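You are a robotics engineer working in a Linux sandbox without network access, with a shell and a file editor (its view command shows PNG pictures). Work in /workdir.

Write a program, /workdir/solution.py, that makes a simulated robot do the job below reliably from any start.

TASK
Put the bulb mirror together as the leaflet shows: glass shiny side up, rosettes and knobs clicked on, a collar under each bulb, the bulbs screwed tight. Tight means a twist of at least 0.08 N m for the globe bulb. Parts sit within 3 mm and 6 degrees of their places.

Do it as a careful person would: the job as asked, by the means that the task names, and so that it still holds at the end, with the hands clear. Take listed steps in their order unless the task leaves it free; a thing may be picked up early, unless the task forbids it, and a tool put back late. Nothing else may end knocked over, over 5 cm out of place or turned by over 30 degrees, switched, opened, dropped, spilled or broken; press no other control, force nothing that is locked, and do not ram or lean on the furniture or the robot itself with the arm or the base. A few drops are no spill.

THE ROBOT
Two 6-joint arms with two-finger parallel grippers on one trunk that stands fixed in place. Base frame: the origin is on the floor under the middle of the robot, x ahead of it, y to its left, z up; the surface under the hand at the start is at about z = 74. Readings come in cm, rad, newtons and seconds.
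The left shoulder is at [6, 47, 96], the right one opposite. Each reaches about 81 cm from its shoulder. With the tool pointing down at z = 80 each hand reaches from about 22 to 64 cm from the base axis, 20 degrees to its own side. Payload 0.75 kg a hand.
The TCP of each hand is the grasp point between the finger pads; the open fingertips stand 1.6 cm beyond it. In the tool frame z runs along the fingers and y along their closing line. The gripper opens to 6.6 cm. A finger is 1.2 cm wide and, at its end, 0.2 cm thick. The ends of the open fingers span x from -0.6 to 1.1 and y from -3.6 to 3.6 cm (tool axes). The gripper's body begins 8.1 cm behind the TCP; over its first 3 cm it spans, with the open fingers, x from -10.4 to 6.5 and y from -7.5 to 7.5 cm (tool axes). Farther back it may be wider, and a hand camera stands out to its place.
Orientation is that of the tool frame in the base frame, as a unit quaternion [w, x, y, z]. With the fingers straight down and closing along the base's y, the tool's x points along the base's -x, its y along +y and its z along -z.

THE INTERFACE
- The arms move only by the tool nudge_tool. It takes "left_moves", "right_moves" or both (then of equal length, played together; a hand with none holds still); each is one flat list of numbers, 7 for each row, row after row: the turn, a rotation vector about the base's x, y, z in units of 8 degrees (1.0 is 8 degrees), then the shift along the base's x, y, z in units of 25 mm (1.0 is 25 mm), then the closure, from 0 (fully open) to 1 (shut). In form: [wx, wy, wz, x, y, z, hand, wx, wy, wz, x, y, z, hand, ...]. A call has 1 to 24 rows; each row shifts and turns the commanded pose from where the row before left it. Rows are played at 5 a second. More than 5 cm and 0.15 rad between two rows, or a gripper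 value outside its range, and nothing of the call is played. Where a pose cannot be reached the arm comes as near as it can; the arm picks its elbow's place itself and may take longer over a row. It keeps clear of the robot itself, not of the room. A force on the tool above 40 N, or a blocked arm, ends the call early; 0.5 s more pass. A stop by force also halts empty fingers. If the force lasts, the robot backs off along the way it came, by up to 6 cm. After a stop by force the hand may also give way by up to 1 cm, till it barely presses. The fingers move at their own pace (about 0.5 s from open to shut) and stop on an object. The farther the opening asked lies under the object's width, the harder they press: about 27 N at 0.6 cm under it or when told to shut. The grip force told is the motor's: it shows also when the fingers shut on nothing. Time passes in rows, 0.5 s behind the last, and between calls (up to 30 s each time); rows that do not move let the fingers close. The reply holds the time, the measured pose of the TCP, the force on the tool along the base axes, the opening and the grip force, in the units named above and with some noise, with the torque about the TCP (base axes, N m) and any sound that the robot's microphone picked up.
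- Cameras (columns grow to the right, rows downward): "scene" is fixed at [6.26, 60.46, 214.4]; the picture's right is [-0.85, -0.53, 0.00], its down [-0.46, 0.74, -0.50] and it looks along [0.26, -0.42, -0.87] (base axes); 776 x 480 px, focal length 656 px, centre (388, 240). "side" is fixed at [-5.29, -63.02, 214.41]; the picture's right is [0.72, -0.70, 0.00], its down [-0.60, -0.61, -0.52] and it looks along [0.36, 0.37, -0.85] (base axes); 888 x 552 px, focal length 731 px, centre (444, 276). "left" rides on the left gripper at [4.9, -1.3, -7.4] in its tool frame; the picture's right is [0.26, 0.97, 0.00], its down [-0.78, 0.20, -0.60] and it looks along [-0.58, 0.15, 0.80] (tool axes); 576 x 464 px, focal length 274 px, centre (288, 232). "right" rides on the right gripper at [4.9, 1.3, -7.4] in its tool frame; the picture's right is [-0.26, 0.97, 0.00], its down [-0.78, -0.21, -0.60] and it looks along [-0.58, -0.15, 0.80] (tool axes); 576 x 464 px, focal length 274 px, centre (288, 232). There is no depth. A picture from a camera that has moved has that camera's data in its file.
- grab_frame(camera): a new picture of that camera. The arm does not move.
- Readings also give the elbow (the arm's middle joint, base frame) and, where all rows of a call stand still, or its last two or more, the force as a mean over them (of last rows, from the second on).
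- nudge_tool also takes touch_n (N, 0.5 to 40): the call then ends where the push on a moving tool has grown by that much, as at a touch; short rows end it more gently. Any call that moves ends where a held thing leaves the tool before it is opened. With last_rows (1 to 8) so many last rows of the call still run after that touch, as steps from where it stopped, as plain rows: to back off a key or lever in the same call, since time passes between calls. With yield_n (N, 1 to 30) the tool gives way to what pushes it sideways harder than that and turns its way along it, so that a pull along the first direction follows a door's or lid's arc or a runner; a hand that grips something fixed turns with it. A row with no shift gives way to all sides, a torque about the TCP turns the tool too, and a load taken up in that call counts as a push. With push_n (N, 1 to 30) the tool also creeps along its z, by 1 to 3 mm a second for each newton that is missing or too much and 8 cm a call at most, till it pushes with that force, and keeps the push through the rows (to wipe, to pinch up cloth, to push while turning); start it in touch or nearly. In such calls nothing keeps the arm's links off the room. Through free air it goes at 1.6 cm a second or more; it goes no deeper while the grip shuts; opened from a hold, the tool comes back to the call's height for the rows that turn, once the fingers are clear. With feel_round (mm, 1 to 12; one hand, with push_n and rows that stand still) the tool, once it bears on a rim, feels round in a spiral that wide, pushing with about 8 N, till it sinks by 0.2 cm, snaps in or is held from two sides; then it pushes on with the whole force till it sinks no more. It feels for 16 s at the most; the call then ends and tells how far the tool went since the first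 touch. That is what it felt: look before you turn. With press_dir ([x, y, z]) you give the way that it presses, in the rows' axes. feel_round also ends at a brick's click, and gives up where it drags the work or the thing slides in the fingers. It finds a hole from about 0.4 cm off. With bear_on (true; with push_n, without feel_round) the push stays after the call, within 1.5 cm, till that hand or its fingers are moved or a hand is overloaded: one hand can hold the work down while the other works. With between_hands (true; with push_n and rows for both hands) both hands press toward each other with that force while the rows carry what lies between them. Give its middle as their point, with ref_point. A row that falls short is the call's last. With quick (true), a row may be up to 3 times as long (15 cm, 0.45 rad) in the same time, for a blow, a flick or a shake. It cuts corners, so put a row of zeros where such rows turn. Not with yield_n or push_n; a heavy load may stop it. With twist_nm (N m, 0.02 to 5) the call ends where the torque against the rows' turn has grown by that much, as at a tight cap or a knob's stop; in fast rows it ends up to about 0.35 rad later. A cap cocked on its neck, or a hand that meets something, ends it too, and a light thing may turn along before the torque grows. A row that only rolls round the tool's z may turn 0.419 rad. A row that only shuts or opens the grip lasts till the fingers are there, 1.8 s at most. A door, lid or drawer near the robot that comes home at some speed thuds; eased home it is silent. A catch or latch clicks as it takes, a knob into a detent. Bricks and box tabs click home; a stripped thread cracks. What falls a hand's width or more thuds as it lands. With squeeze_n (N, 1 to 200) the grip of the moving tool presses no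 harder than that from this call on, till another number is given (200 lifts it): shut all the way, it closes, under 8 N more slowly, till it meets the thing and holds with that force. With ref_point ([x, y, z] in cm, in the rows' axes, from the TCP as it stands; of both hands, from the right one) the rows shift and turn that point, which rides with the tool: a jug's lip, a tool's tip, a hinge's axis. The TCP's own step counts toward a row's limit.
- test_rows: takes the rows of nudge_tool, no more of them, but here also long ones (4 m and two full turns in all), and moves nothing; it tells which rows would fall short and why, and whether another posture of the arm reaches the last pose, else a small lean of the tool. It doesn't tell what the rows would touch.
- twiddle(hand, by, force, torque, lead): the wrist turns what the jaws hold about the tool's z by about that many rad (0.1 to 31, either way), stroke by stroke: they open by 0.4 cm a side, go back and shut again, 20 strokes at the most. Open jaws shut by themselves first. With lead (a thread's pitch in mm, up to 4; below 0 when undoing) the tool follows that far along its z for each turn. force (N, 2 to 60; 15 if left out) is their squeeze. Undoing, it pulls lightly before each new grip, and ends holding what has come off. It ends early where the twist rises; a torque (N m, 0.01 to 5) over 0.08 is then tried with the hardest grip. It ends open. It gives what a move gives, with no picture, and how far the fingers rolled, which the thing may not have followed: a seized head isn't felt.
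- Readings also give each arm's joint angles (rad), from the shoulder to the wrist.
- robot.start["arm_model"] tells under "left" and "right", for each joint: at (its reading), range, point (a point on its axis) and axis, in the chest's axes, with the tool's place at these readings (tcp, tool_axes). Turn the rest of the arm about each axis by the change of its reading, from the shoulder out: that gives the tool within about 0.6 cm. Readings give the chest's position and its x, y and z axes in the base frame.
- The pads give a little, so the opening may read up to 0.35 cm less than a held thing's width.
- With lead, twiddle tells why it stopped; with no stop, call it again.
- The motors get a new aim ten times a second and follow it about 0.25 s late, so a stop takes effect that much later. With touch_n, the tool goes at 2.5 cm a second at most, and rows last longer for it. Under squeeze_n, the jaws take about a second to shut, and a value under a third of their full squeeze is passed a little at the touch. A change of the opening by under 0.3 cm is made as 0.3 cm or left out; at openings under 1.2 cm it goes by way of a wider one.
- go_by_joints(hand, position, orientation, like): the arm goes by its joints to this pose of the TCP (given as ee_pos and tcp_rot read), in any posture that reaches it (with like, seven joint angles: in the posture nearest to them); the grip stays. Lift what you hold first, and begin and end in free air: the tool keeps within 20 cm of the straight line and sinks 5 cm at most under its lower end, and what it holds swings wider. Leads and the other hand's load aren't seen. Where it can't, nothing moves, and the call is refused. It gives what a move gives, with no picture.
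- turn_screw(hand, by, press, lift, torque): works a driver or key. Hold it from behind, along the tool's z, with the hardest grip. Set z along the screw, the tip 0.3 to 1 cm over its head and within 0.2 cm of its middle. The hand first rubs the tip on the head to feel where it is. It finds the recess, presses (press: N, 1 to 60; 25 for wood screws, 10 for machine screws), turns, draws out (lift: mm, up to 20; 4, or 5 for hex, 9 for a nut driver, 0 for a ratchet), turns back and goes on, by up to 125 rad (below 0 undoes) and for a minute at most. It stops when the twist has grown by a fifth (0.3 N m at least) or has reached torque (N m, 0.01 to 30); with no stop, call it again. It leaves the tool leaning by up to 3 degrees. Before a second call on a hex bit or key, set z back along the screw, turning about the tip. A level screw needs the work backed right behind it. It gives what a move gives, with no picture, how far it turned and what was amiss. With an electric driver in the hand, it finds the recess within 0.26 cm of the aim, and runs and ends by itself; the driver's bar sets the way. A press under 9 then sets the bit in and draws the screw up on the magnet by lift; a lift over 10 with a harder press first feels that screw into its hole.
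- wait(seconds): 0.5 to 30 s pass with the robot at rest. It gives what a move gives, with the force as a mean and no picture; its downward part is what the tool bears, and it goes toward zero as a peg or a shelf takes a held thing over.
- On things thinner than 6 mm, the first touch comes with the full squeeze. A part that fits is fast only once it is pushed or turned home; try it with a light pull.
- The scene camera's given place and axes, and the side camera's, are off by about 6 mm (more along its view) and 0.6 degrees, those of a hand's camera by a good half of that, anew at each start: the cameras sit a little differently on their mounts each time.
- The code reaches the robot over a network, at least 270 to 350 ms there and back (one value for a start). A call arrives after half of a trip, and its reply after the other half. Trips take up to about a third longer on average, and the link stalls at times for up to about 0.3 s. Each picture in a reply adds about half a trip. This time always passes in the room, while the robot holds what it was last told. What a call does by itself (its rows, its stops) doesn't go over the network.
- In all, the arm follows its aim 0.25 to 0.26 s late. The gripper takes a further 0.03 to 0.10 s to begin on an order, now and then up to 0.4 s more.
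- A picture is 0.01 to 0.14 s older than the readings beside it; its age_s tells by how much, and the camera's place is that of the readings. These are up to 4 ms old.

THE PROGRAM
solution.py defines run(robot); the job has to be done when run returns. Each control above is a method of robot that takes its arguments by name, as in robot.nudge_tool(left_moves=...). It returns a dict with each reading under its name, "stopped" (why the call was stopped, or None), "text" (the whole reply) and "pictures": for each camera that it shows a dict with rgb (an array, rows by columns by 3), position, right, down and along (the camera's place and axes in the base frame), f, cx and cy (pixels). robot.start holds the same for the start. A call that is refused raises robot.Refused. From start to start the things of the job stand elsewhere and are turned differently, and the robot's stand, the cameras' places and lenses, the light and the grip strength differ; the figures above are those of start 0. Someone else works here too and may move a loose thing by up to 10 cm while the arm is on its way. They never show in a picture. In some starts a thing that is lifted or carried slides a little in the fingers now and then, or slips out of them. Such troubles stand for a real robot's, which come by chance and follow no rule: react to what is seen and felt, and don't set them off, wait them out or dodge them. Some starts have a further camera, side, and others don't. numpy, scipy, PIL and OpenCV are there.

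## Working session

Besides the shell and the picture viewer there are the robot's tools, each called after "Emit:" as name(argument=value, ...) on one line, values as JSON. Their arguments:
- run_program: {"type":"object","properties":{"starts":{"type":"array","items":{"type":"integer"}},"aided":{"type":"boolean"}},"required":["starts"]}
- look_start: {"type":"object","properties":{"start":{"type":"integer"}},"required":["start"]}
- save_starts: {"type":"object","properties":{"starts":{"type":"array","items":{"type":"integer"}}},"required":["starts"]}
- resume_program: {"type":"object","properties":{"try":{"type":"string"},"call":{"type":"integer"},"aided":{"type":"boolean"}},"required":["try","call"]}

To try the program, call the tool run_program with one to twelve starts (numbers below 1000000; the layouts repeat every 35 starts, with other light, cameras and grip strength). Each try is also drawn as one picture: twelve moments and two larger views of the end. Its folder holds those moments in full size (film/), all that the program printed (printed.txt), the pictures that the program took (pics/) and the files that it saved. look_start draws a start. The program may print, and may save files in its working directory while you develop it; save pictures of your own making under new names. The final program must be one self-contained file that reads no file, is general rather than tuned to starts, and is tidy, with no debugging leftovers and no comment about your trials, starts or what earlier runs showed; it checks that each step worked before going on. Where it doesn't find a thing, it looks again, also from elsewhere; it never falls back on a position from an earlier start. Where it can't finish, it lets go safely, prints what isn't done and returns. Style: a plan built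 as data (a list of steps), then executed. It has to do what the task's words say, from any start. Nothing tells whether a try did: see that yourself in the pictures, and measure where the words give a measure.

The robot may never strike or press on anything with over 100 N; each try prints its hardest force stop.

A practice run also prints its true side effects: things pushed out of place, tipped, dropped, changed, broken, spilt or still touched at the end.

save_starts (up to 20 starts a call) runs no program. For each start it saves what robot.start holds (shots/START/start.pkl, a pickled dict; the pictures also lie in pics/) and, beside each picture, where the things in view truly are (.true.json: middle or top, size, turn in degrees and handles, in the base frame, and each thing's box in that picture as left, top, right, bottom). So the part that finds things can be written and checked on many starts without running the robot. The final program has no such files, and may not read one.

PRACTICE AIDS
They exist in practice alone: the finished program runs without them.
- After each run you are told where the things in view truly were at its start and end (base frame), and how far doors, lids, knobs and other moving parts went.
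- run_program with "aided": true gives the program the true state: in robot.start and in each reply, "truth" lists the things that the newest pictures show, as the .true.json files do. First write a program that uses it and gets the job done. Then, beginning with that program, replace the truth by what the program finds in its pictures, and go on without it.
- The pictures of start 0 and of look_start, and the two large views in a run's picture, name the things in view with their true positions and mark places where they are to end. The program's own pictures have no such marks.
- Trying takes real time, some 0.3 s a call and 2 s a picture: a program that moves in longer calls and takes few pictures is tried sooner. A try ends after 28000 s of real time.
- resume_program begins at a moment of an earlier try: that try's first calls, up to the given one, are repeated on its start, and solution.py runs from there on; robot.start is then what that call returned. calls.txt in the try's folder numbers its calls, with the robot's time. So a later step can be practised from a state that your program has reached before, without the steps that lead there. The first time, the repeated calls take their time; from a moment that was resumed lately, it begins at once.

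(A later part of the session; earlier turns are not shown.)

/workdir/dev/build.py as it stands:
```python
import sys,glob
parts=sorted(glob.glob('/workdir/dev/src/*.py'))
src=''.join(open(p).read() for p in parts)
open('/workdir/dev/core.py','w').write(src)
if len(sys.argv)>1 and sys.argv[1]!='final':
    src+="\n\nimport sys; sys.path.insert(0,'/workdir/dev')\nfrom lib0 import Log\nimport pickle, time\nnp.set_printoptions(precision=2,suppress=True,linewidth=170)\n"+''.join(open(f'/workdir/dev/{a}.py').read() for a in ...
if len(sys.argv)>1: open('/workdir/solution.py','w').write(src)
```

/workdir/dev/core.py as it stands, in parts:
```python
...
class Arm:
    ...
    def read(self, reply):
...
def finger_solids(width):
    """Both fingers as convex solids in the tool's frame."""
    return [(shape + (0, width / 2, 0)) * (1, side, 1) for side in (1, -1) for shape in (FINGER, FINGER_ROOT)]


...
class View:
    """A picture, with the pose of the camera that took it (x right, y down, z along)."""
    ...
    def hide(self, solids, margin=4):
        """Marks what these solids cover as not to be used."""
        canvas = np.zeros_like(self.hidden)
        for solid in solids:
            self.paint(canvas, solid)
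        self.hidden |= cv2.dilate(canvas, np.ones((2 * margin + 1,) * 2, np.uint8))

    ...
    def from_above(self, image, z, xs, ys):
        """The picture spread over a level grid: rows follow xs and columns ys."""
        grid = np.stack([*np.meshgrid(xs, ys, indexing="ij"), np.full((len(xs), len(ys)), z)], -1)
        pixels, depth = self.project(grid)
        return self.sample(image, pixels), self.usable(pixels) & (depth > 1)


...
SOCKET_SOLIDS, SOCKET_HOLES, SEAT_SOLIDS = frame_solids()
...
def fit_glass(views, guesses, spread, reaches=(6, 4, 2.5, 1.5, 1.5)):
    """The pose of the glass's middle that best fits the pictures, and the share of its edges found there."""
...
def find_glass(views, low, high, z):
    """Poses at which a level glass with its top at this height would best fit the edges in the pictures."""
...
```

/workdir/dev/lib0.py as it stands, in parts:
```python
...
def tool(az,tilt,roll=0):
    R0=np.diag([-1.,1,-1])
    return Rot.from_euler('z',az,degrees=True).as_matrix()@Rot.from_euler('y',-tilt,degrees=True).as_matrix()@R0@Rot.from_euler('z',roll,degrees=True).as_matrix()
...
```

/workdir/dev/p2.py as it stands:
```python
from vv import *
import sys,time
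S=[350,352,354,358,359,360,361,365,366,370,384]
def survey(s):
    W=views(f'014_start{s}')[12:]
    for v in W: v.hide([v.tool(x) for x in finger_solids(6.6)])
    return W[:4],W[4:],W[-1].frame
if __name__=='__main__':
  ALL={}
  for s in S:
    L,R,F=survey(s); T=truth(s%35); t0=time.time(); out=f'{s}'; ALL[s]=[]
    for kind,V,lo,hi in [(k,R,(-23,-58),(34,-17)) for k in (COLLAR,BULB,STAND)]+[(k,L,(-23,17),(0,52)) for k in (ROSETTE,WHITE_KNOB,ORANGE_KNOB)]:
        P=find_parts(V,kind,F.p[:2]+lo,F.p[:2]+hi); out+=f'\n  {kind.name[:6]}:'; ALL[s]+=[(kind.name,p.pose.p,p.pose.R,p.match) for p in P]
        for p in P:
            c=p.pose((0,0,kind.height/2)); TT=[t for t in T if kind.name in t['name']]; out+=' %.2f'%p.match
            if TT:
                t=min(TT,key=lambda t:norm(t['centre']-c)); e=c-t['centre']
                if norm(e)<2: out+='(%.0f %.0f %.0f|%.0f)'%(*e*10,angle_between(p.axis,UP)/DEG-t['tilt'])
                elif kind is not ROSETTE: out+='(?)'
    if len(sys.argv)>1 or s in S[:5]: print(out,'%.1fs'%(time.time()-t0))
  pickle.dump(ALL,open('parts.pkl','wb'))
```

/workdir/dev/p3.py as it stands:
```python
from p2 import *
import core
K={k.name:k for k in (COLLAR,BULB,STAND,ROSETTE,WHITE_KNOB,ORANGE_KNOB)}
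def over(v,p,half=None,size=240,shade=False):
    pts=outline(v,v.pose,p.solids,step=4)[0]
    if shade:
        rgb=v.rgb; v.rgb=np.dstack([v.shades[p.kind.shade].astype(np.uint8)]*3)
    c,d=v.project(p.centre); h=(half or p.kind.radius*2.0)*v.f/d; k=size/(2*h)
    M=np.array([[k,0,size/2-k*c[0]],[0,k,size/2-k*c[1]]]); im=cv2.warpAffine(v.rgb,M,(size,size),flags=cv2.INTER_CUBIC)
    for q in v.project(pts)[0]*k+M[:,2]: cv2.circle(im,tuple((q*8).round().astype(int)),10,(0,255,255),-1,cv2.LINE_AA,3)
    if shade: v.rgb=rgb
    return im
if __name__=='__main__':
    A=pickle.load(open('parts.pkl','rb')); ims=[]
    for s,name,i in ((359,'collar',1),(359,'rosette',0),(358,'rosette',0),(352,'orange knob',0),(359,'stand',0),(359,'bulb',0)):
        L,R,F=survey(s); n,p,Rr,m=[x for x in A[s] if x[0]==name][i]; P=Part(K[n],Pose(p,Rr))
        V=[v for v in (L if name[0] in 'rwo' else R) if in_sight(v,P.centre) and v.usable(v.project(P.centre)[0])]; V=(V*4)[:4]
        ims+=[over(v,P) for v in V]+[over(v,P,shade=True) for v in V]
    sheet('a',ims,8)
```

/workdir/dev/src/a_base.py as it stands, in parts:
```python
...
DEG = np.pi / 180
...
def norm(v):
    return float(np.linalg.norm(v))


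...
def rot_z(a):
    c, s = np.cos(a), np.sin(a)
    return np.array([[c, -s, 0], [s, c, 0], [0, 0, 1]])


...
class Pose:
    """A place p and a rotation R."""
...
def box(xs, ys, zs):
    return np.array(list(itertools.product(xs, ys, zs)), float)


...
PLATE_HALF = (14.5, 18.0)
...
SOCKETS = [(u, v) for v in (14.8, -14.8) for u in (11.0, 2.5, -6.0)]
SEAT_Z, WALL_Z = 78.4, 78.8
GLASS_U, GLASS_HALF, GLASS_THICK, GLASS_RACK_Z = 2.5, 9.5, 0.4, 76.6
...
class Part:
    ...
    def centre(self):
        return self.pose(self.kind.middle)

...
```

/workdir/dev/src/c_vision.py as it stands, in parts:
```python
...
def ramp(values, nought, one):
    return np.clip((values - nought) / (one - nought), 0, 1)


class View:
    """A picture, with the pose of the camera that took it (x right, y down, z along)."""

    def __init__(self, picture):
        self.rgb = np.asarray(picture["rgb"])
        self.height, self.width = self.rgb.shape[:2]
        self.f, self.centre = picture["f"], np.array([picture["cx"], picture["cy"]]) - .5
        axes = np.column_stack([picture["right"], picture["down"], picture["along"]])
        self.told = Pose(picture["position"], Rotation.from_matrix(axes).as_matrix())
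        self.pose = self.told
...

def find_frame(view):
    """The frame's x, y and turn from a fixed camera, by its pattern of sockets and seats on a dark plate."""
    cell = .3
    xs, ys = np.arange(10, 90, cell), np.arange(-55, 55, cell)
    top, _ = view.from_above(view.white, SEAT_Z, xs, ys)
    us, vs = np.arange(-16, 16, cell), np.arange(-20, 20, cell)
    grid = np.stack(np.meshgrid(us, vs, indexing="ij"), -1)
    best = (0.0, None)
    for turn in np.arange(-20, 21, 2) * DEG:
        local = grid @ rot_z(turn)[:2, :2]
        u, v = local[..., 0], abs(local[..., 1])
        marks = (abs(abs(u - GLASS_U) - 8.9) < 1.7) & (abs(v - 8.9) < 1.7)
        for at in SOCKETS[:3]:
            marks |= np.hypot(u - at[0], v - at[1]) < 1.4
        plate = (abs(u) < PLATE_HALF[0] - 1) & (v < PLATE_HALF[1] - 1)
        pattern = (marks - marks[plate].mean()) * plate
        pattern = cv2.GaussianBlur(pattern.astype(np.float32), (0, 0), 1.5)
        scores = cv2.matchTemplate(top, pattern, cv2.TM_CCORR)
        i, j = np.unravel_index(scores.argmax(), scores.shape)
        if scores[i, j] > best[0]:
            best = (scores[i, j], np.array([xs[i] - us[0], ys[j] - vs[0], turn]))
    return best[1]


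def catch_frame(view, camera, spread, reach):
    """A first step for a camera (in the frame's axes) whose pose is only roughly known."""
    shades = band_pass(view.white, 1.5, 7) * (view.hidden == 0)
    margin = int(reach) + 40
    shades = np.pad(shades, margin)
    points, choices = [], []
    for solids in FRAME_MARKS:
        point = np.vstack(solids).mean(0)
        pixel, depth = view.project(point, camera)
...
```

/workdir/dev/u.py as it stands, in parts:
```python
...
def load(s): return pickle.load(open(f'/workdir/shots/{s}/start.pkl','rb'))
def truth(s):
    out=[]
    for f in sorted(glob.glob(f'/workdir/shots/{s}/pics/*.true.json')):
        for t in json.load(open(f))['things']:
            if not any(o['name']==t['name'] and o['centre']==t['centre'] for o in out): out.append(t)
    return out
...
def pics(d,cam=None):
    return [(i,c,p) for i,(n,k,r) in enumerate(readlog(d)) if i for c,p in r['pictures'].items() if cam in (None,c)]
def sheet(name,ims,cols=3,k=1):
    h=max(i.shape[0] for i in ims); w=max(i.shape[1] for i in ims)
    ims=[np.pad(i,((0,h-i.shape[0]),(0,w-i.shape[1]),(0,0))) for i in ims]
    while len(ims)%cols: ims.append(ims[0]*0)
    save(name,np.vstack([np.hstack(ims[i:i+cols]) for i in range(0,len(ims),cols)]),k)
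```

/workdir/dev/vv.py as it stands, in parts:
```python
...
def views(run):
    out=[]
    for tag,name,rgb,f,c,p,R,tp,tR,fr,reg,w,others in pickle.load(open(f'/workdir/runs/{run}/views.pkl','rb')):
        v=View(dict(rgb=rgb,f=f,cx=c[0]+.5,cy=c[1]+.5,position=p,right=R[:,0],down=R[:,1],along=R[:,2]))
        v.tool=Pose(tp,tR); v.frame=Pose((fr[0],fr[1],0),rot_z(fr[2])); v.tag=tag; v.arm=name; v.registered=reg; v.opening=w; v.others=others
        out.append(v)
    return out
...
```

View /workdir/v/a.png

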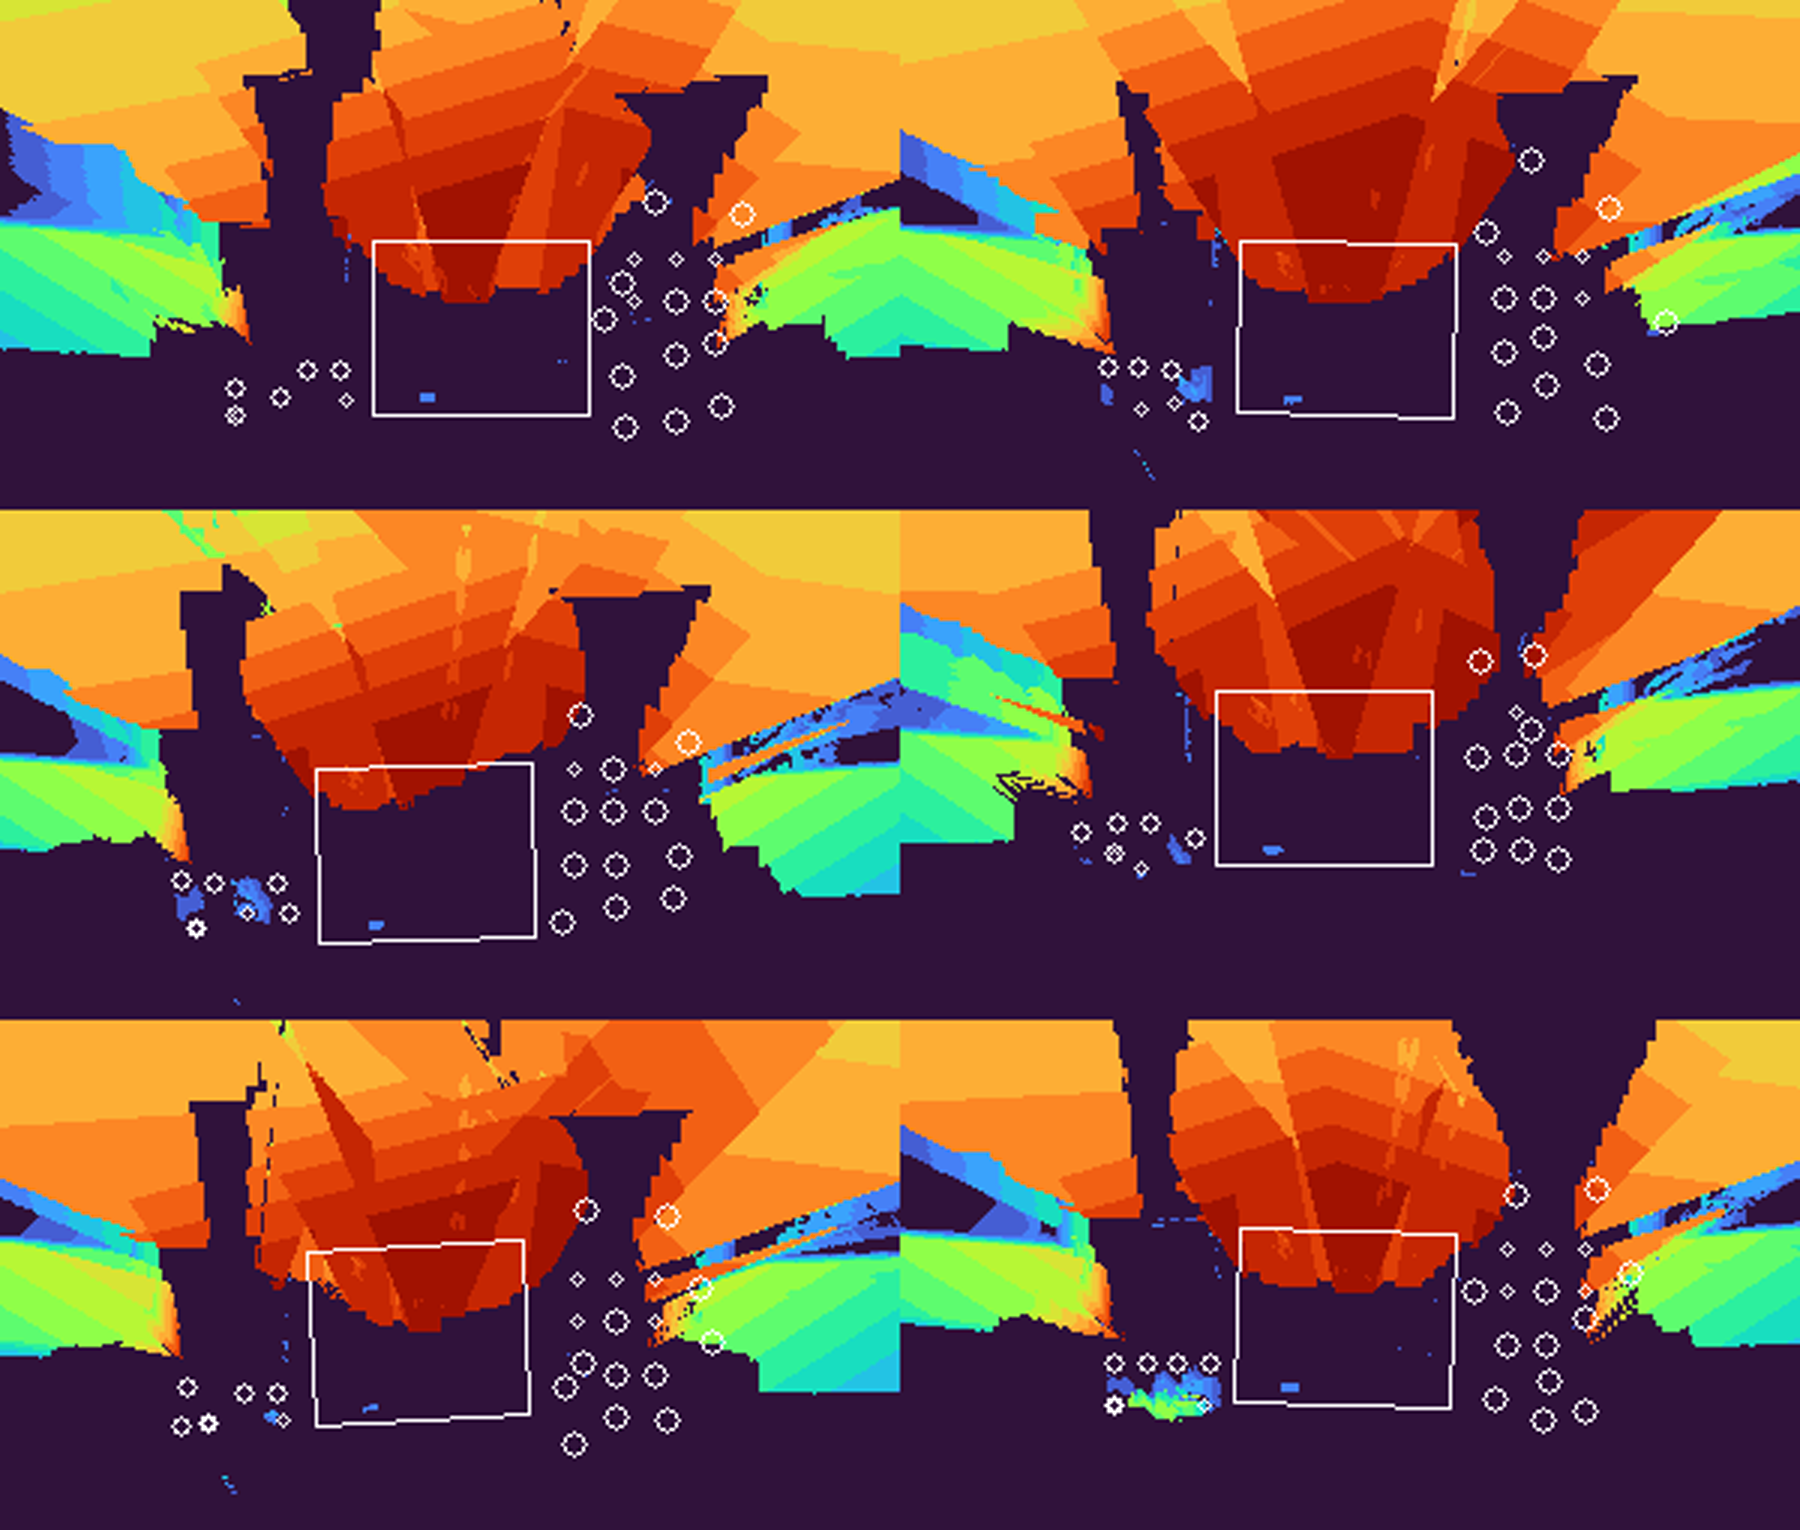

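```bash
cd /workdir/dev; cat > p7.py <<'E'
from p3 import *
A=pickle.load(open('parts.pkl','rb')); ims=[]
for s in (350,354,359,365,366,361):
        L,R,F=survey(s); G=find_glass(L,F.p[:2]+(-22,10),F.p[:2]+(34,58),77.0); P,m=fit_glass(L,G,[.4,.4,.15,.003,.003,.03])
        V=views(f'014_start{s}'); parts=[Part(K[n],Pose(p,Rr)) for n,p,Rr,m in A[s] if m>.5]
        xs,ys,zs=np.arange(15,100,.5),np.arange(-75,75,.5),np.arange(74.5,101,1.5)
        H=np.full((len(xs),len(ys)),74.0); M=[]
        for v in V:
            v.hide([v.tool(x) for x in finger_solids(6.6)])
            v.hide(sum([p.solids for p in parts if p.kind.shade=='white'],[])+[P(box((-9.6,9.6),(-9.6,9.6),(0,)))]+[F(x) for x in SOCKET_SOLIDS+sum(SEAT_SOLIDS,[])],2)
            M.append(cv2.dilate((v.shades['white']>110).astype(np.uint8),np.ones((5,5)))*np.float32(1))
        below=np.ones(H.shape,bool)
        for z in zs:
            n=np.zeros(H.shape); w=np.zeros(H.shape)
            for v,m in zip(V,M):
                top,seen=v.from_above(m,z,xs,ys); n+=seen; w+=seen*(top>.5)
            occ=(w==n)&(n>=2)&below; H[occ]=z+1; below=occ if z>77 else cv2.dilate(occ.astype(np.uint8),np.ones((3,3)))>0
        im=cv2.applyColorMap(((H-74)*9).astype(np.uint8),cv2.COLORMAP_TURBO)[...,::-1].copy()
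        sc=View(load(s%35)['pictures']['scene']); top=sc.from_above(sc.colour,74,xs,ys)[0].astype(np.uint8)
        im=np.where((H>74)[...,None],im//4*3+top//4,top)
        for p in parts: cv2.circle(im,(int((p.centre[1]+75)*2),int((p.centre[0]-15)*2)),int(p.kind.radius*2),(255,255,255),1)
        cv2.polylines(im,[((F(box((-14.5,14.5),(-18,18),(0,)))[[0,1,3,2]][:,1::-1]-[-75,15])*2).astype(np.int32)],True,(255,255,255))
        ims.append(im[::-1,::-1])
sheet('a',ims,2,3)
E
python3 p7.py; python3 - <<'E'
from vv import *
ims=[]
for s in (1,11,19,31,13,26):
    d=load(s); ims.append(d['pictures'].get('side',d['pictures']['scene'])['rgb'])
sheet('b',ims,3,.75)
E
```

```text
(no output)
```

View /workdir/v/a.png

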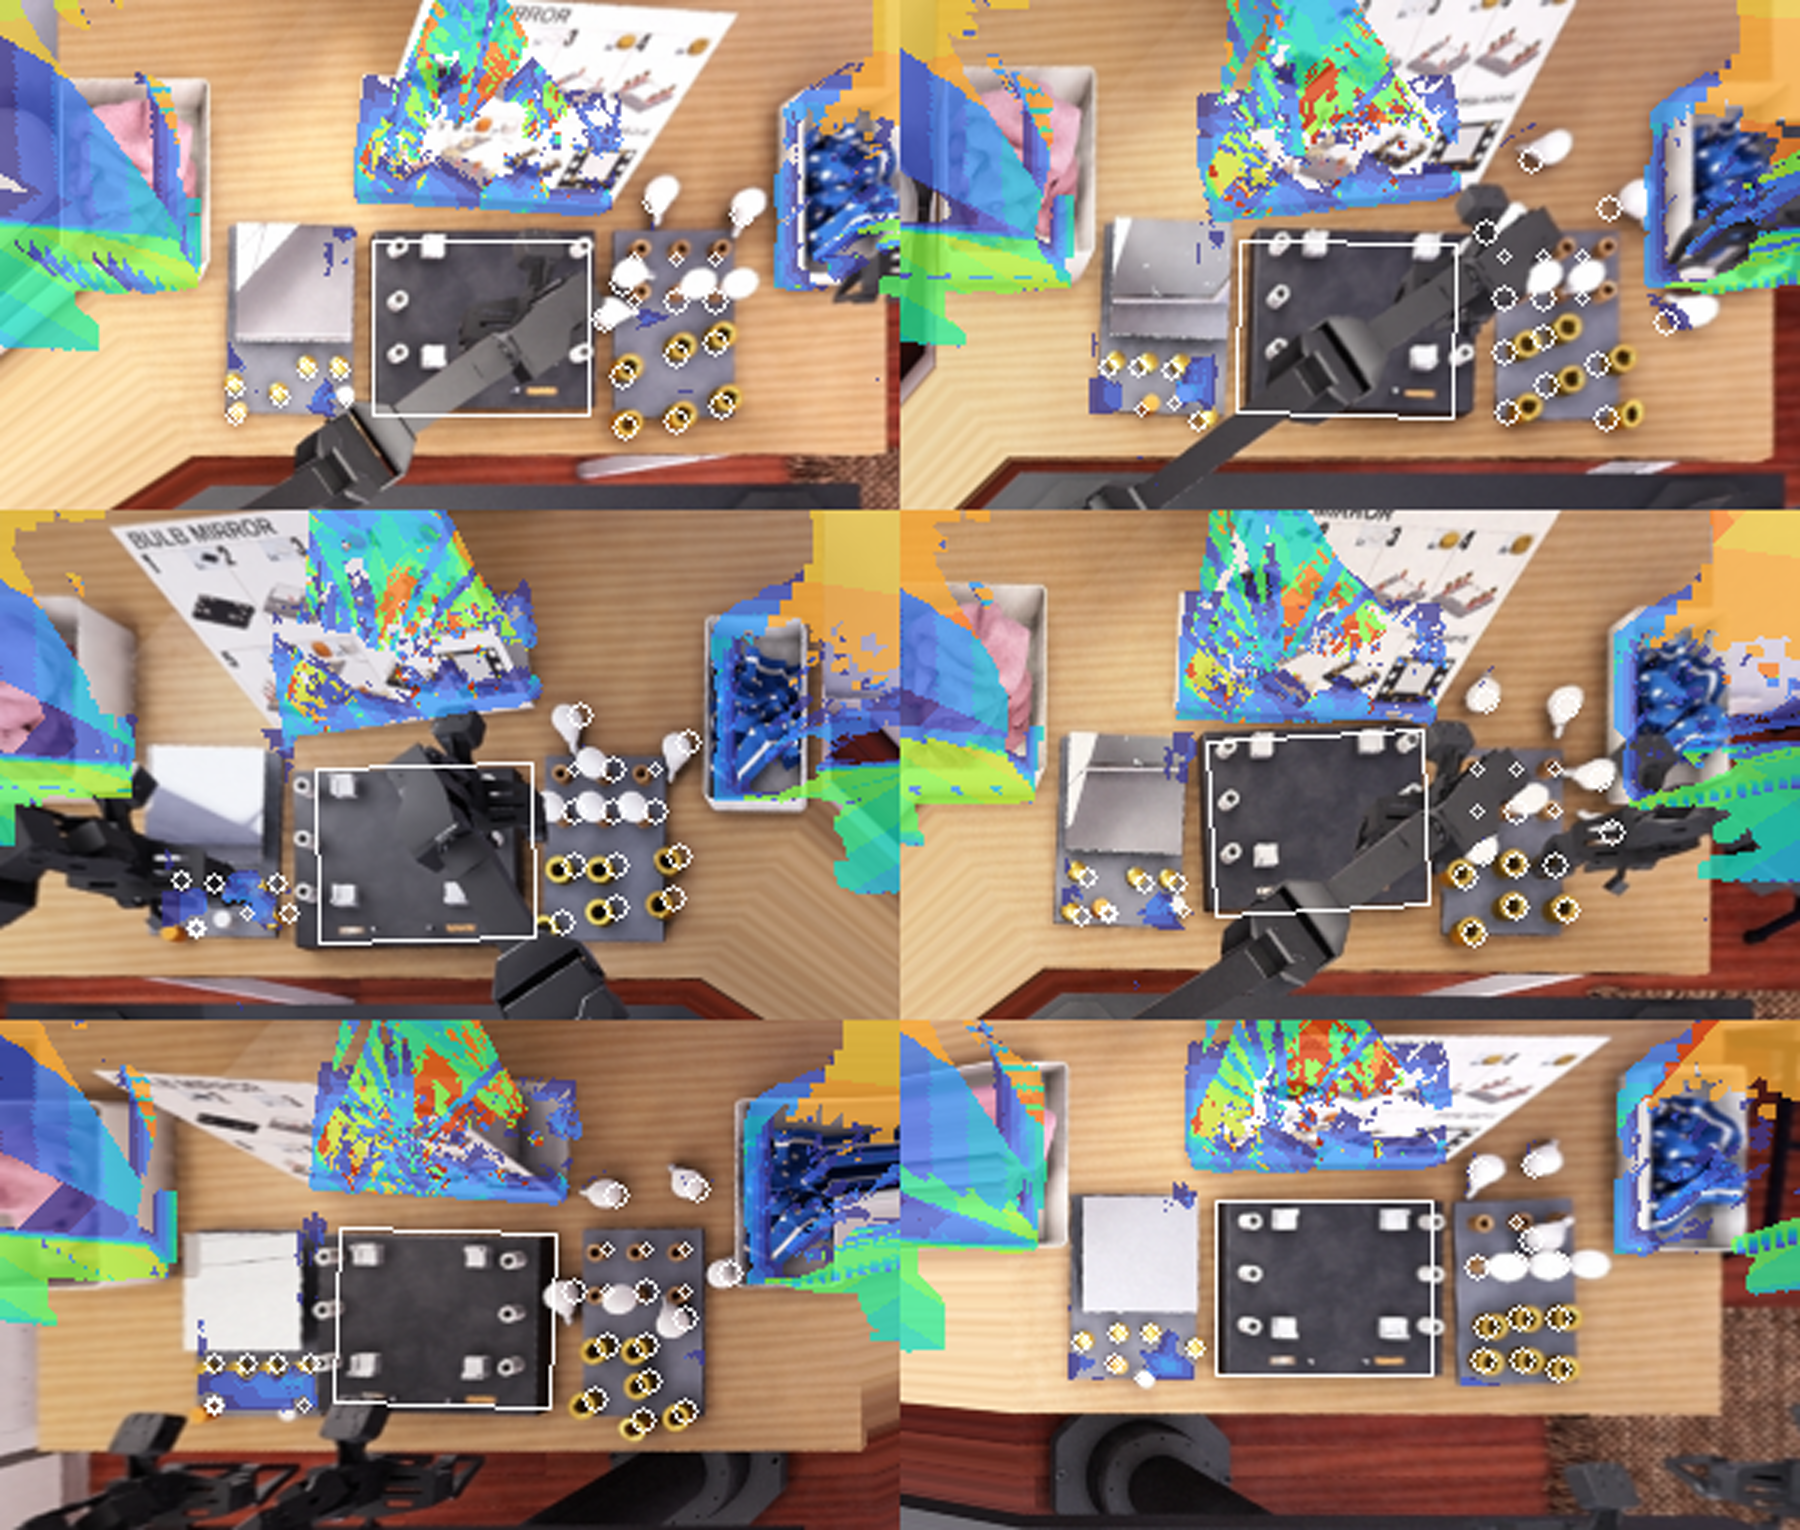

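View /workdir/v/b.png

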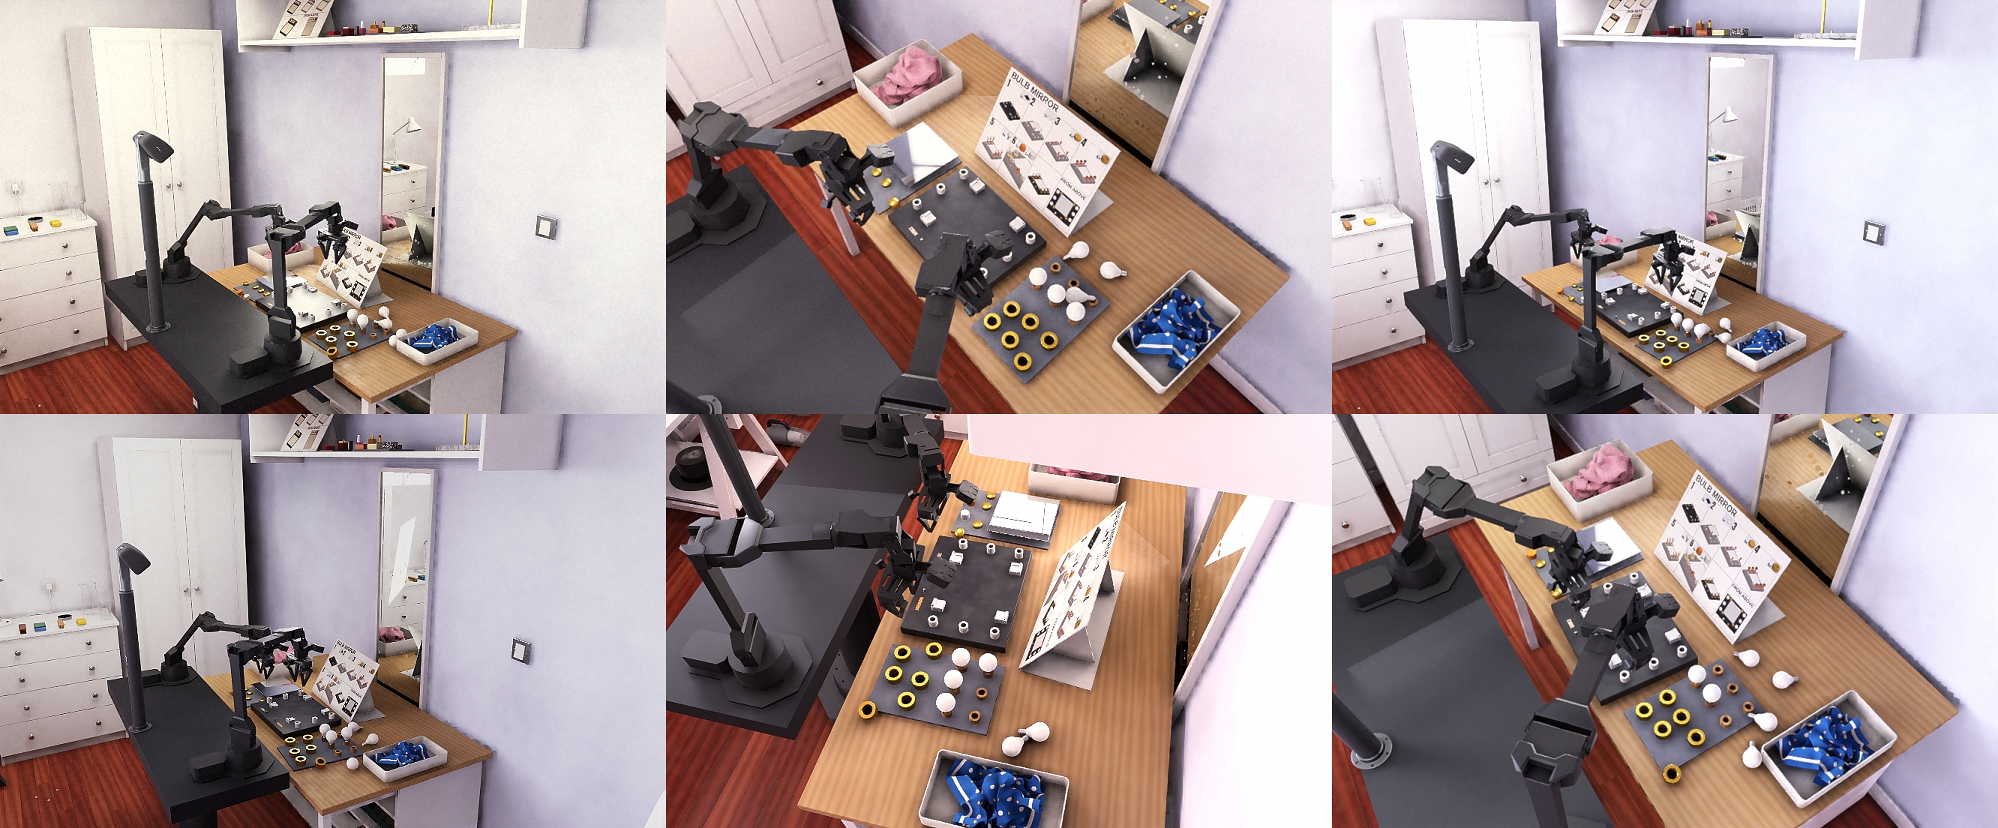

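```bash
cd /workdir/dev; python3 - <<'E'
import re
s=open('src/c_vision.py').read()
a=s.index('def find_frame(view):'); b=s.index('def catch_frame')
s=s[:a]+'''def find_frame(view):
    """The likeliest x, y and turn of the frame in a picture, best first, by its pattern of sockets and seats."""
    cell = .3
    xs, ys = np.arange(10, 90, cell), np.arange(-55, 55, cell)
    top, seen = view.from_above(view.white, SEAT_Z, xs, ys)
    spots = cv2.morphologyEx(top, cv2.MORPH_TOPHAT, disc(2.7 / cell))
    spots = (ramp(spots, 15, 70) * seen).astype(np.float32)
    us, vs = np.arange(-16, 16, cell), np.arange(-20, 20, cell)
    grid = np.stack(np.meshgrid(us, vs, indexing="ij"), -1)
    found = []
    for turn in np.arange(-20, 21, 2) * DEG:
        local = grid @ rot_z(turn)[:2, :2]
        u, v = local[..., 0], abs(local[..., 1])
        marks = (abs(abs(u - GLASS_U) - 8.9) < 1.7) & (abs(v - 8.9) < 1.7)
        for at in SOCKETS[:3]:
            marks |= np.hypot(u - at[0], v - at[1]) < 1.4
        plate = (abs(u) < PLATE_HALF[0] - 1) & (v < PLATE_HALF[1] - 1)
        pattern = cv2.GaussianBlur(((marks - .2) * plate).astype(np.float32), (0, 0), 1.5)
        scores = cv2.matchTemplate(spots, pattern, cv2.TM_CCORR)
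        peaks = np.argwhere(scores >= cv2.dilate(scores, np.ones((25, 25))))
        found += [(scores[i, j], np.array([xs[i] - us[0], ys[j] - vs[0], turn])) for i, j in peaks]
    places = []
    for _, place in sorted(found, key=lambda entry: -entry[0]):
        if len(places) < 3 and all(norm(place[:2] - other[:2]) > 4 for other in places):
            places.append(place)
    return places


'''+s[b:]
s=s.replace('''class View:
''','''def disc(radius):
    reach = np.arange(-int(radius + .01), int(radius + .01) + 1)
    return (np.hypot(*np.meshgrid(reach, reach)) < radius + .3).astype(np.uint8)


class View:
''',1)
open('src/c_vision.py','w').write(s)
E
python3 build.py; cat > p8.py <<'E'
from vv import *
import os
def test(tag,pic,s):
    f=[t for t in truth(s%35) if 'frame' in t['name']][0]; P=find_frame(View(pic)); d=[norm(p[:2]-f['centre'][:2]) for p in P]
    return '%s:%d(%.1f)'%(tag,np.argmin(d),min(d))
print(*[test(s,load(s)['pictures']['scene'],s) for s in range(35)])
for r in sorted(glob.glob('/workdir/runs/014_*')):
    s=int(r.split('start')[1]); L=pics(r); print(test(s,[p for i,c,p in L if c=='scene'][0],s),test('hand',[p for i,c,p in L if c=='left'][2],s),end=' | ')
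E
python3 p8.py
```

```text
0:0(0.6) 1:0(0.9) 2:0(0.4) 3:0(1.9) 4:0(1.2) 5:0(0.6) 6:0(1.9) 7:0(0.8) 8:0(1.4) 9:0(2.0) 10:0(3.6) 11:0(0.7) 12:0(1.8) 13:0(2.0) 14:1(1.7) 15:0(1.7) 16:0(0.8) 17:0(0.6) 18:0(0.9) 19:0(0.8) 20:0(2.1) 21:0(1.9) 22:0(0.9) 23:0(0.4) 24:0(1.1) 25:0(2.4) 26:0(1.5) 27:0(1.4) 28:0(1.5) 29:0(1.0) 30:0(0.3) 31:0(0.1) 32:0(0.6) 33:0(2.5) 34:0(0.9)
350:0(2.1) hand:0(0.7) | 351:0(2.5) hand:0(1.3) | 352:0(1.9) hand:0(2.7) | 354:0(2.1) hand:0(0.9) | 358:0(1.2) hand:0(1.2) | 359:0(1.7) hand:0(0.5) | 360:0(2.2) hand:0(0.6) | 361:0(1.5) hand:0(1.5) | 365:0(0.7) hand:0(1.1) | 366:0(1.7) hand:0(0.4) | 370:0(2.2) hand:0(1.3) | 384:0(1.9) hand:0(0.4) | 
```

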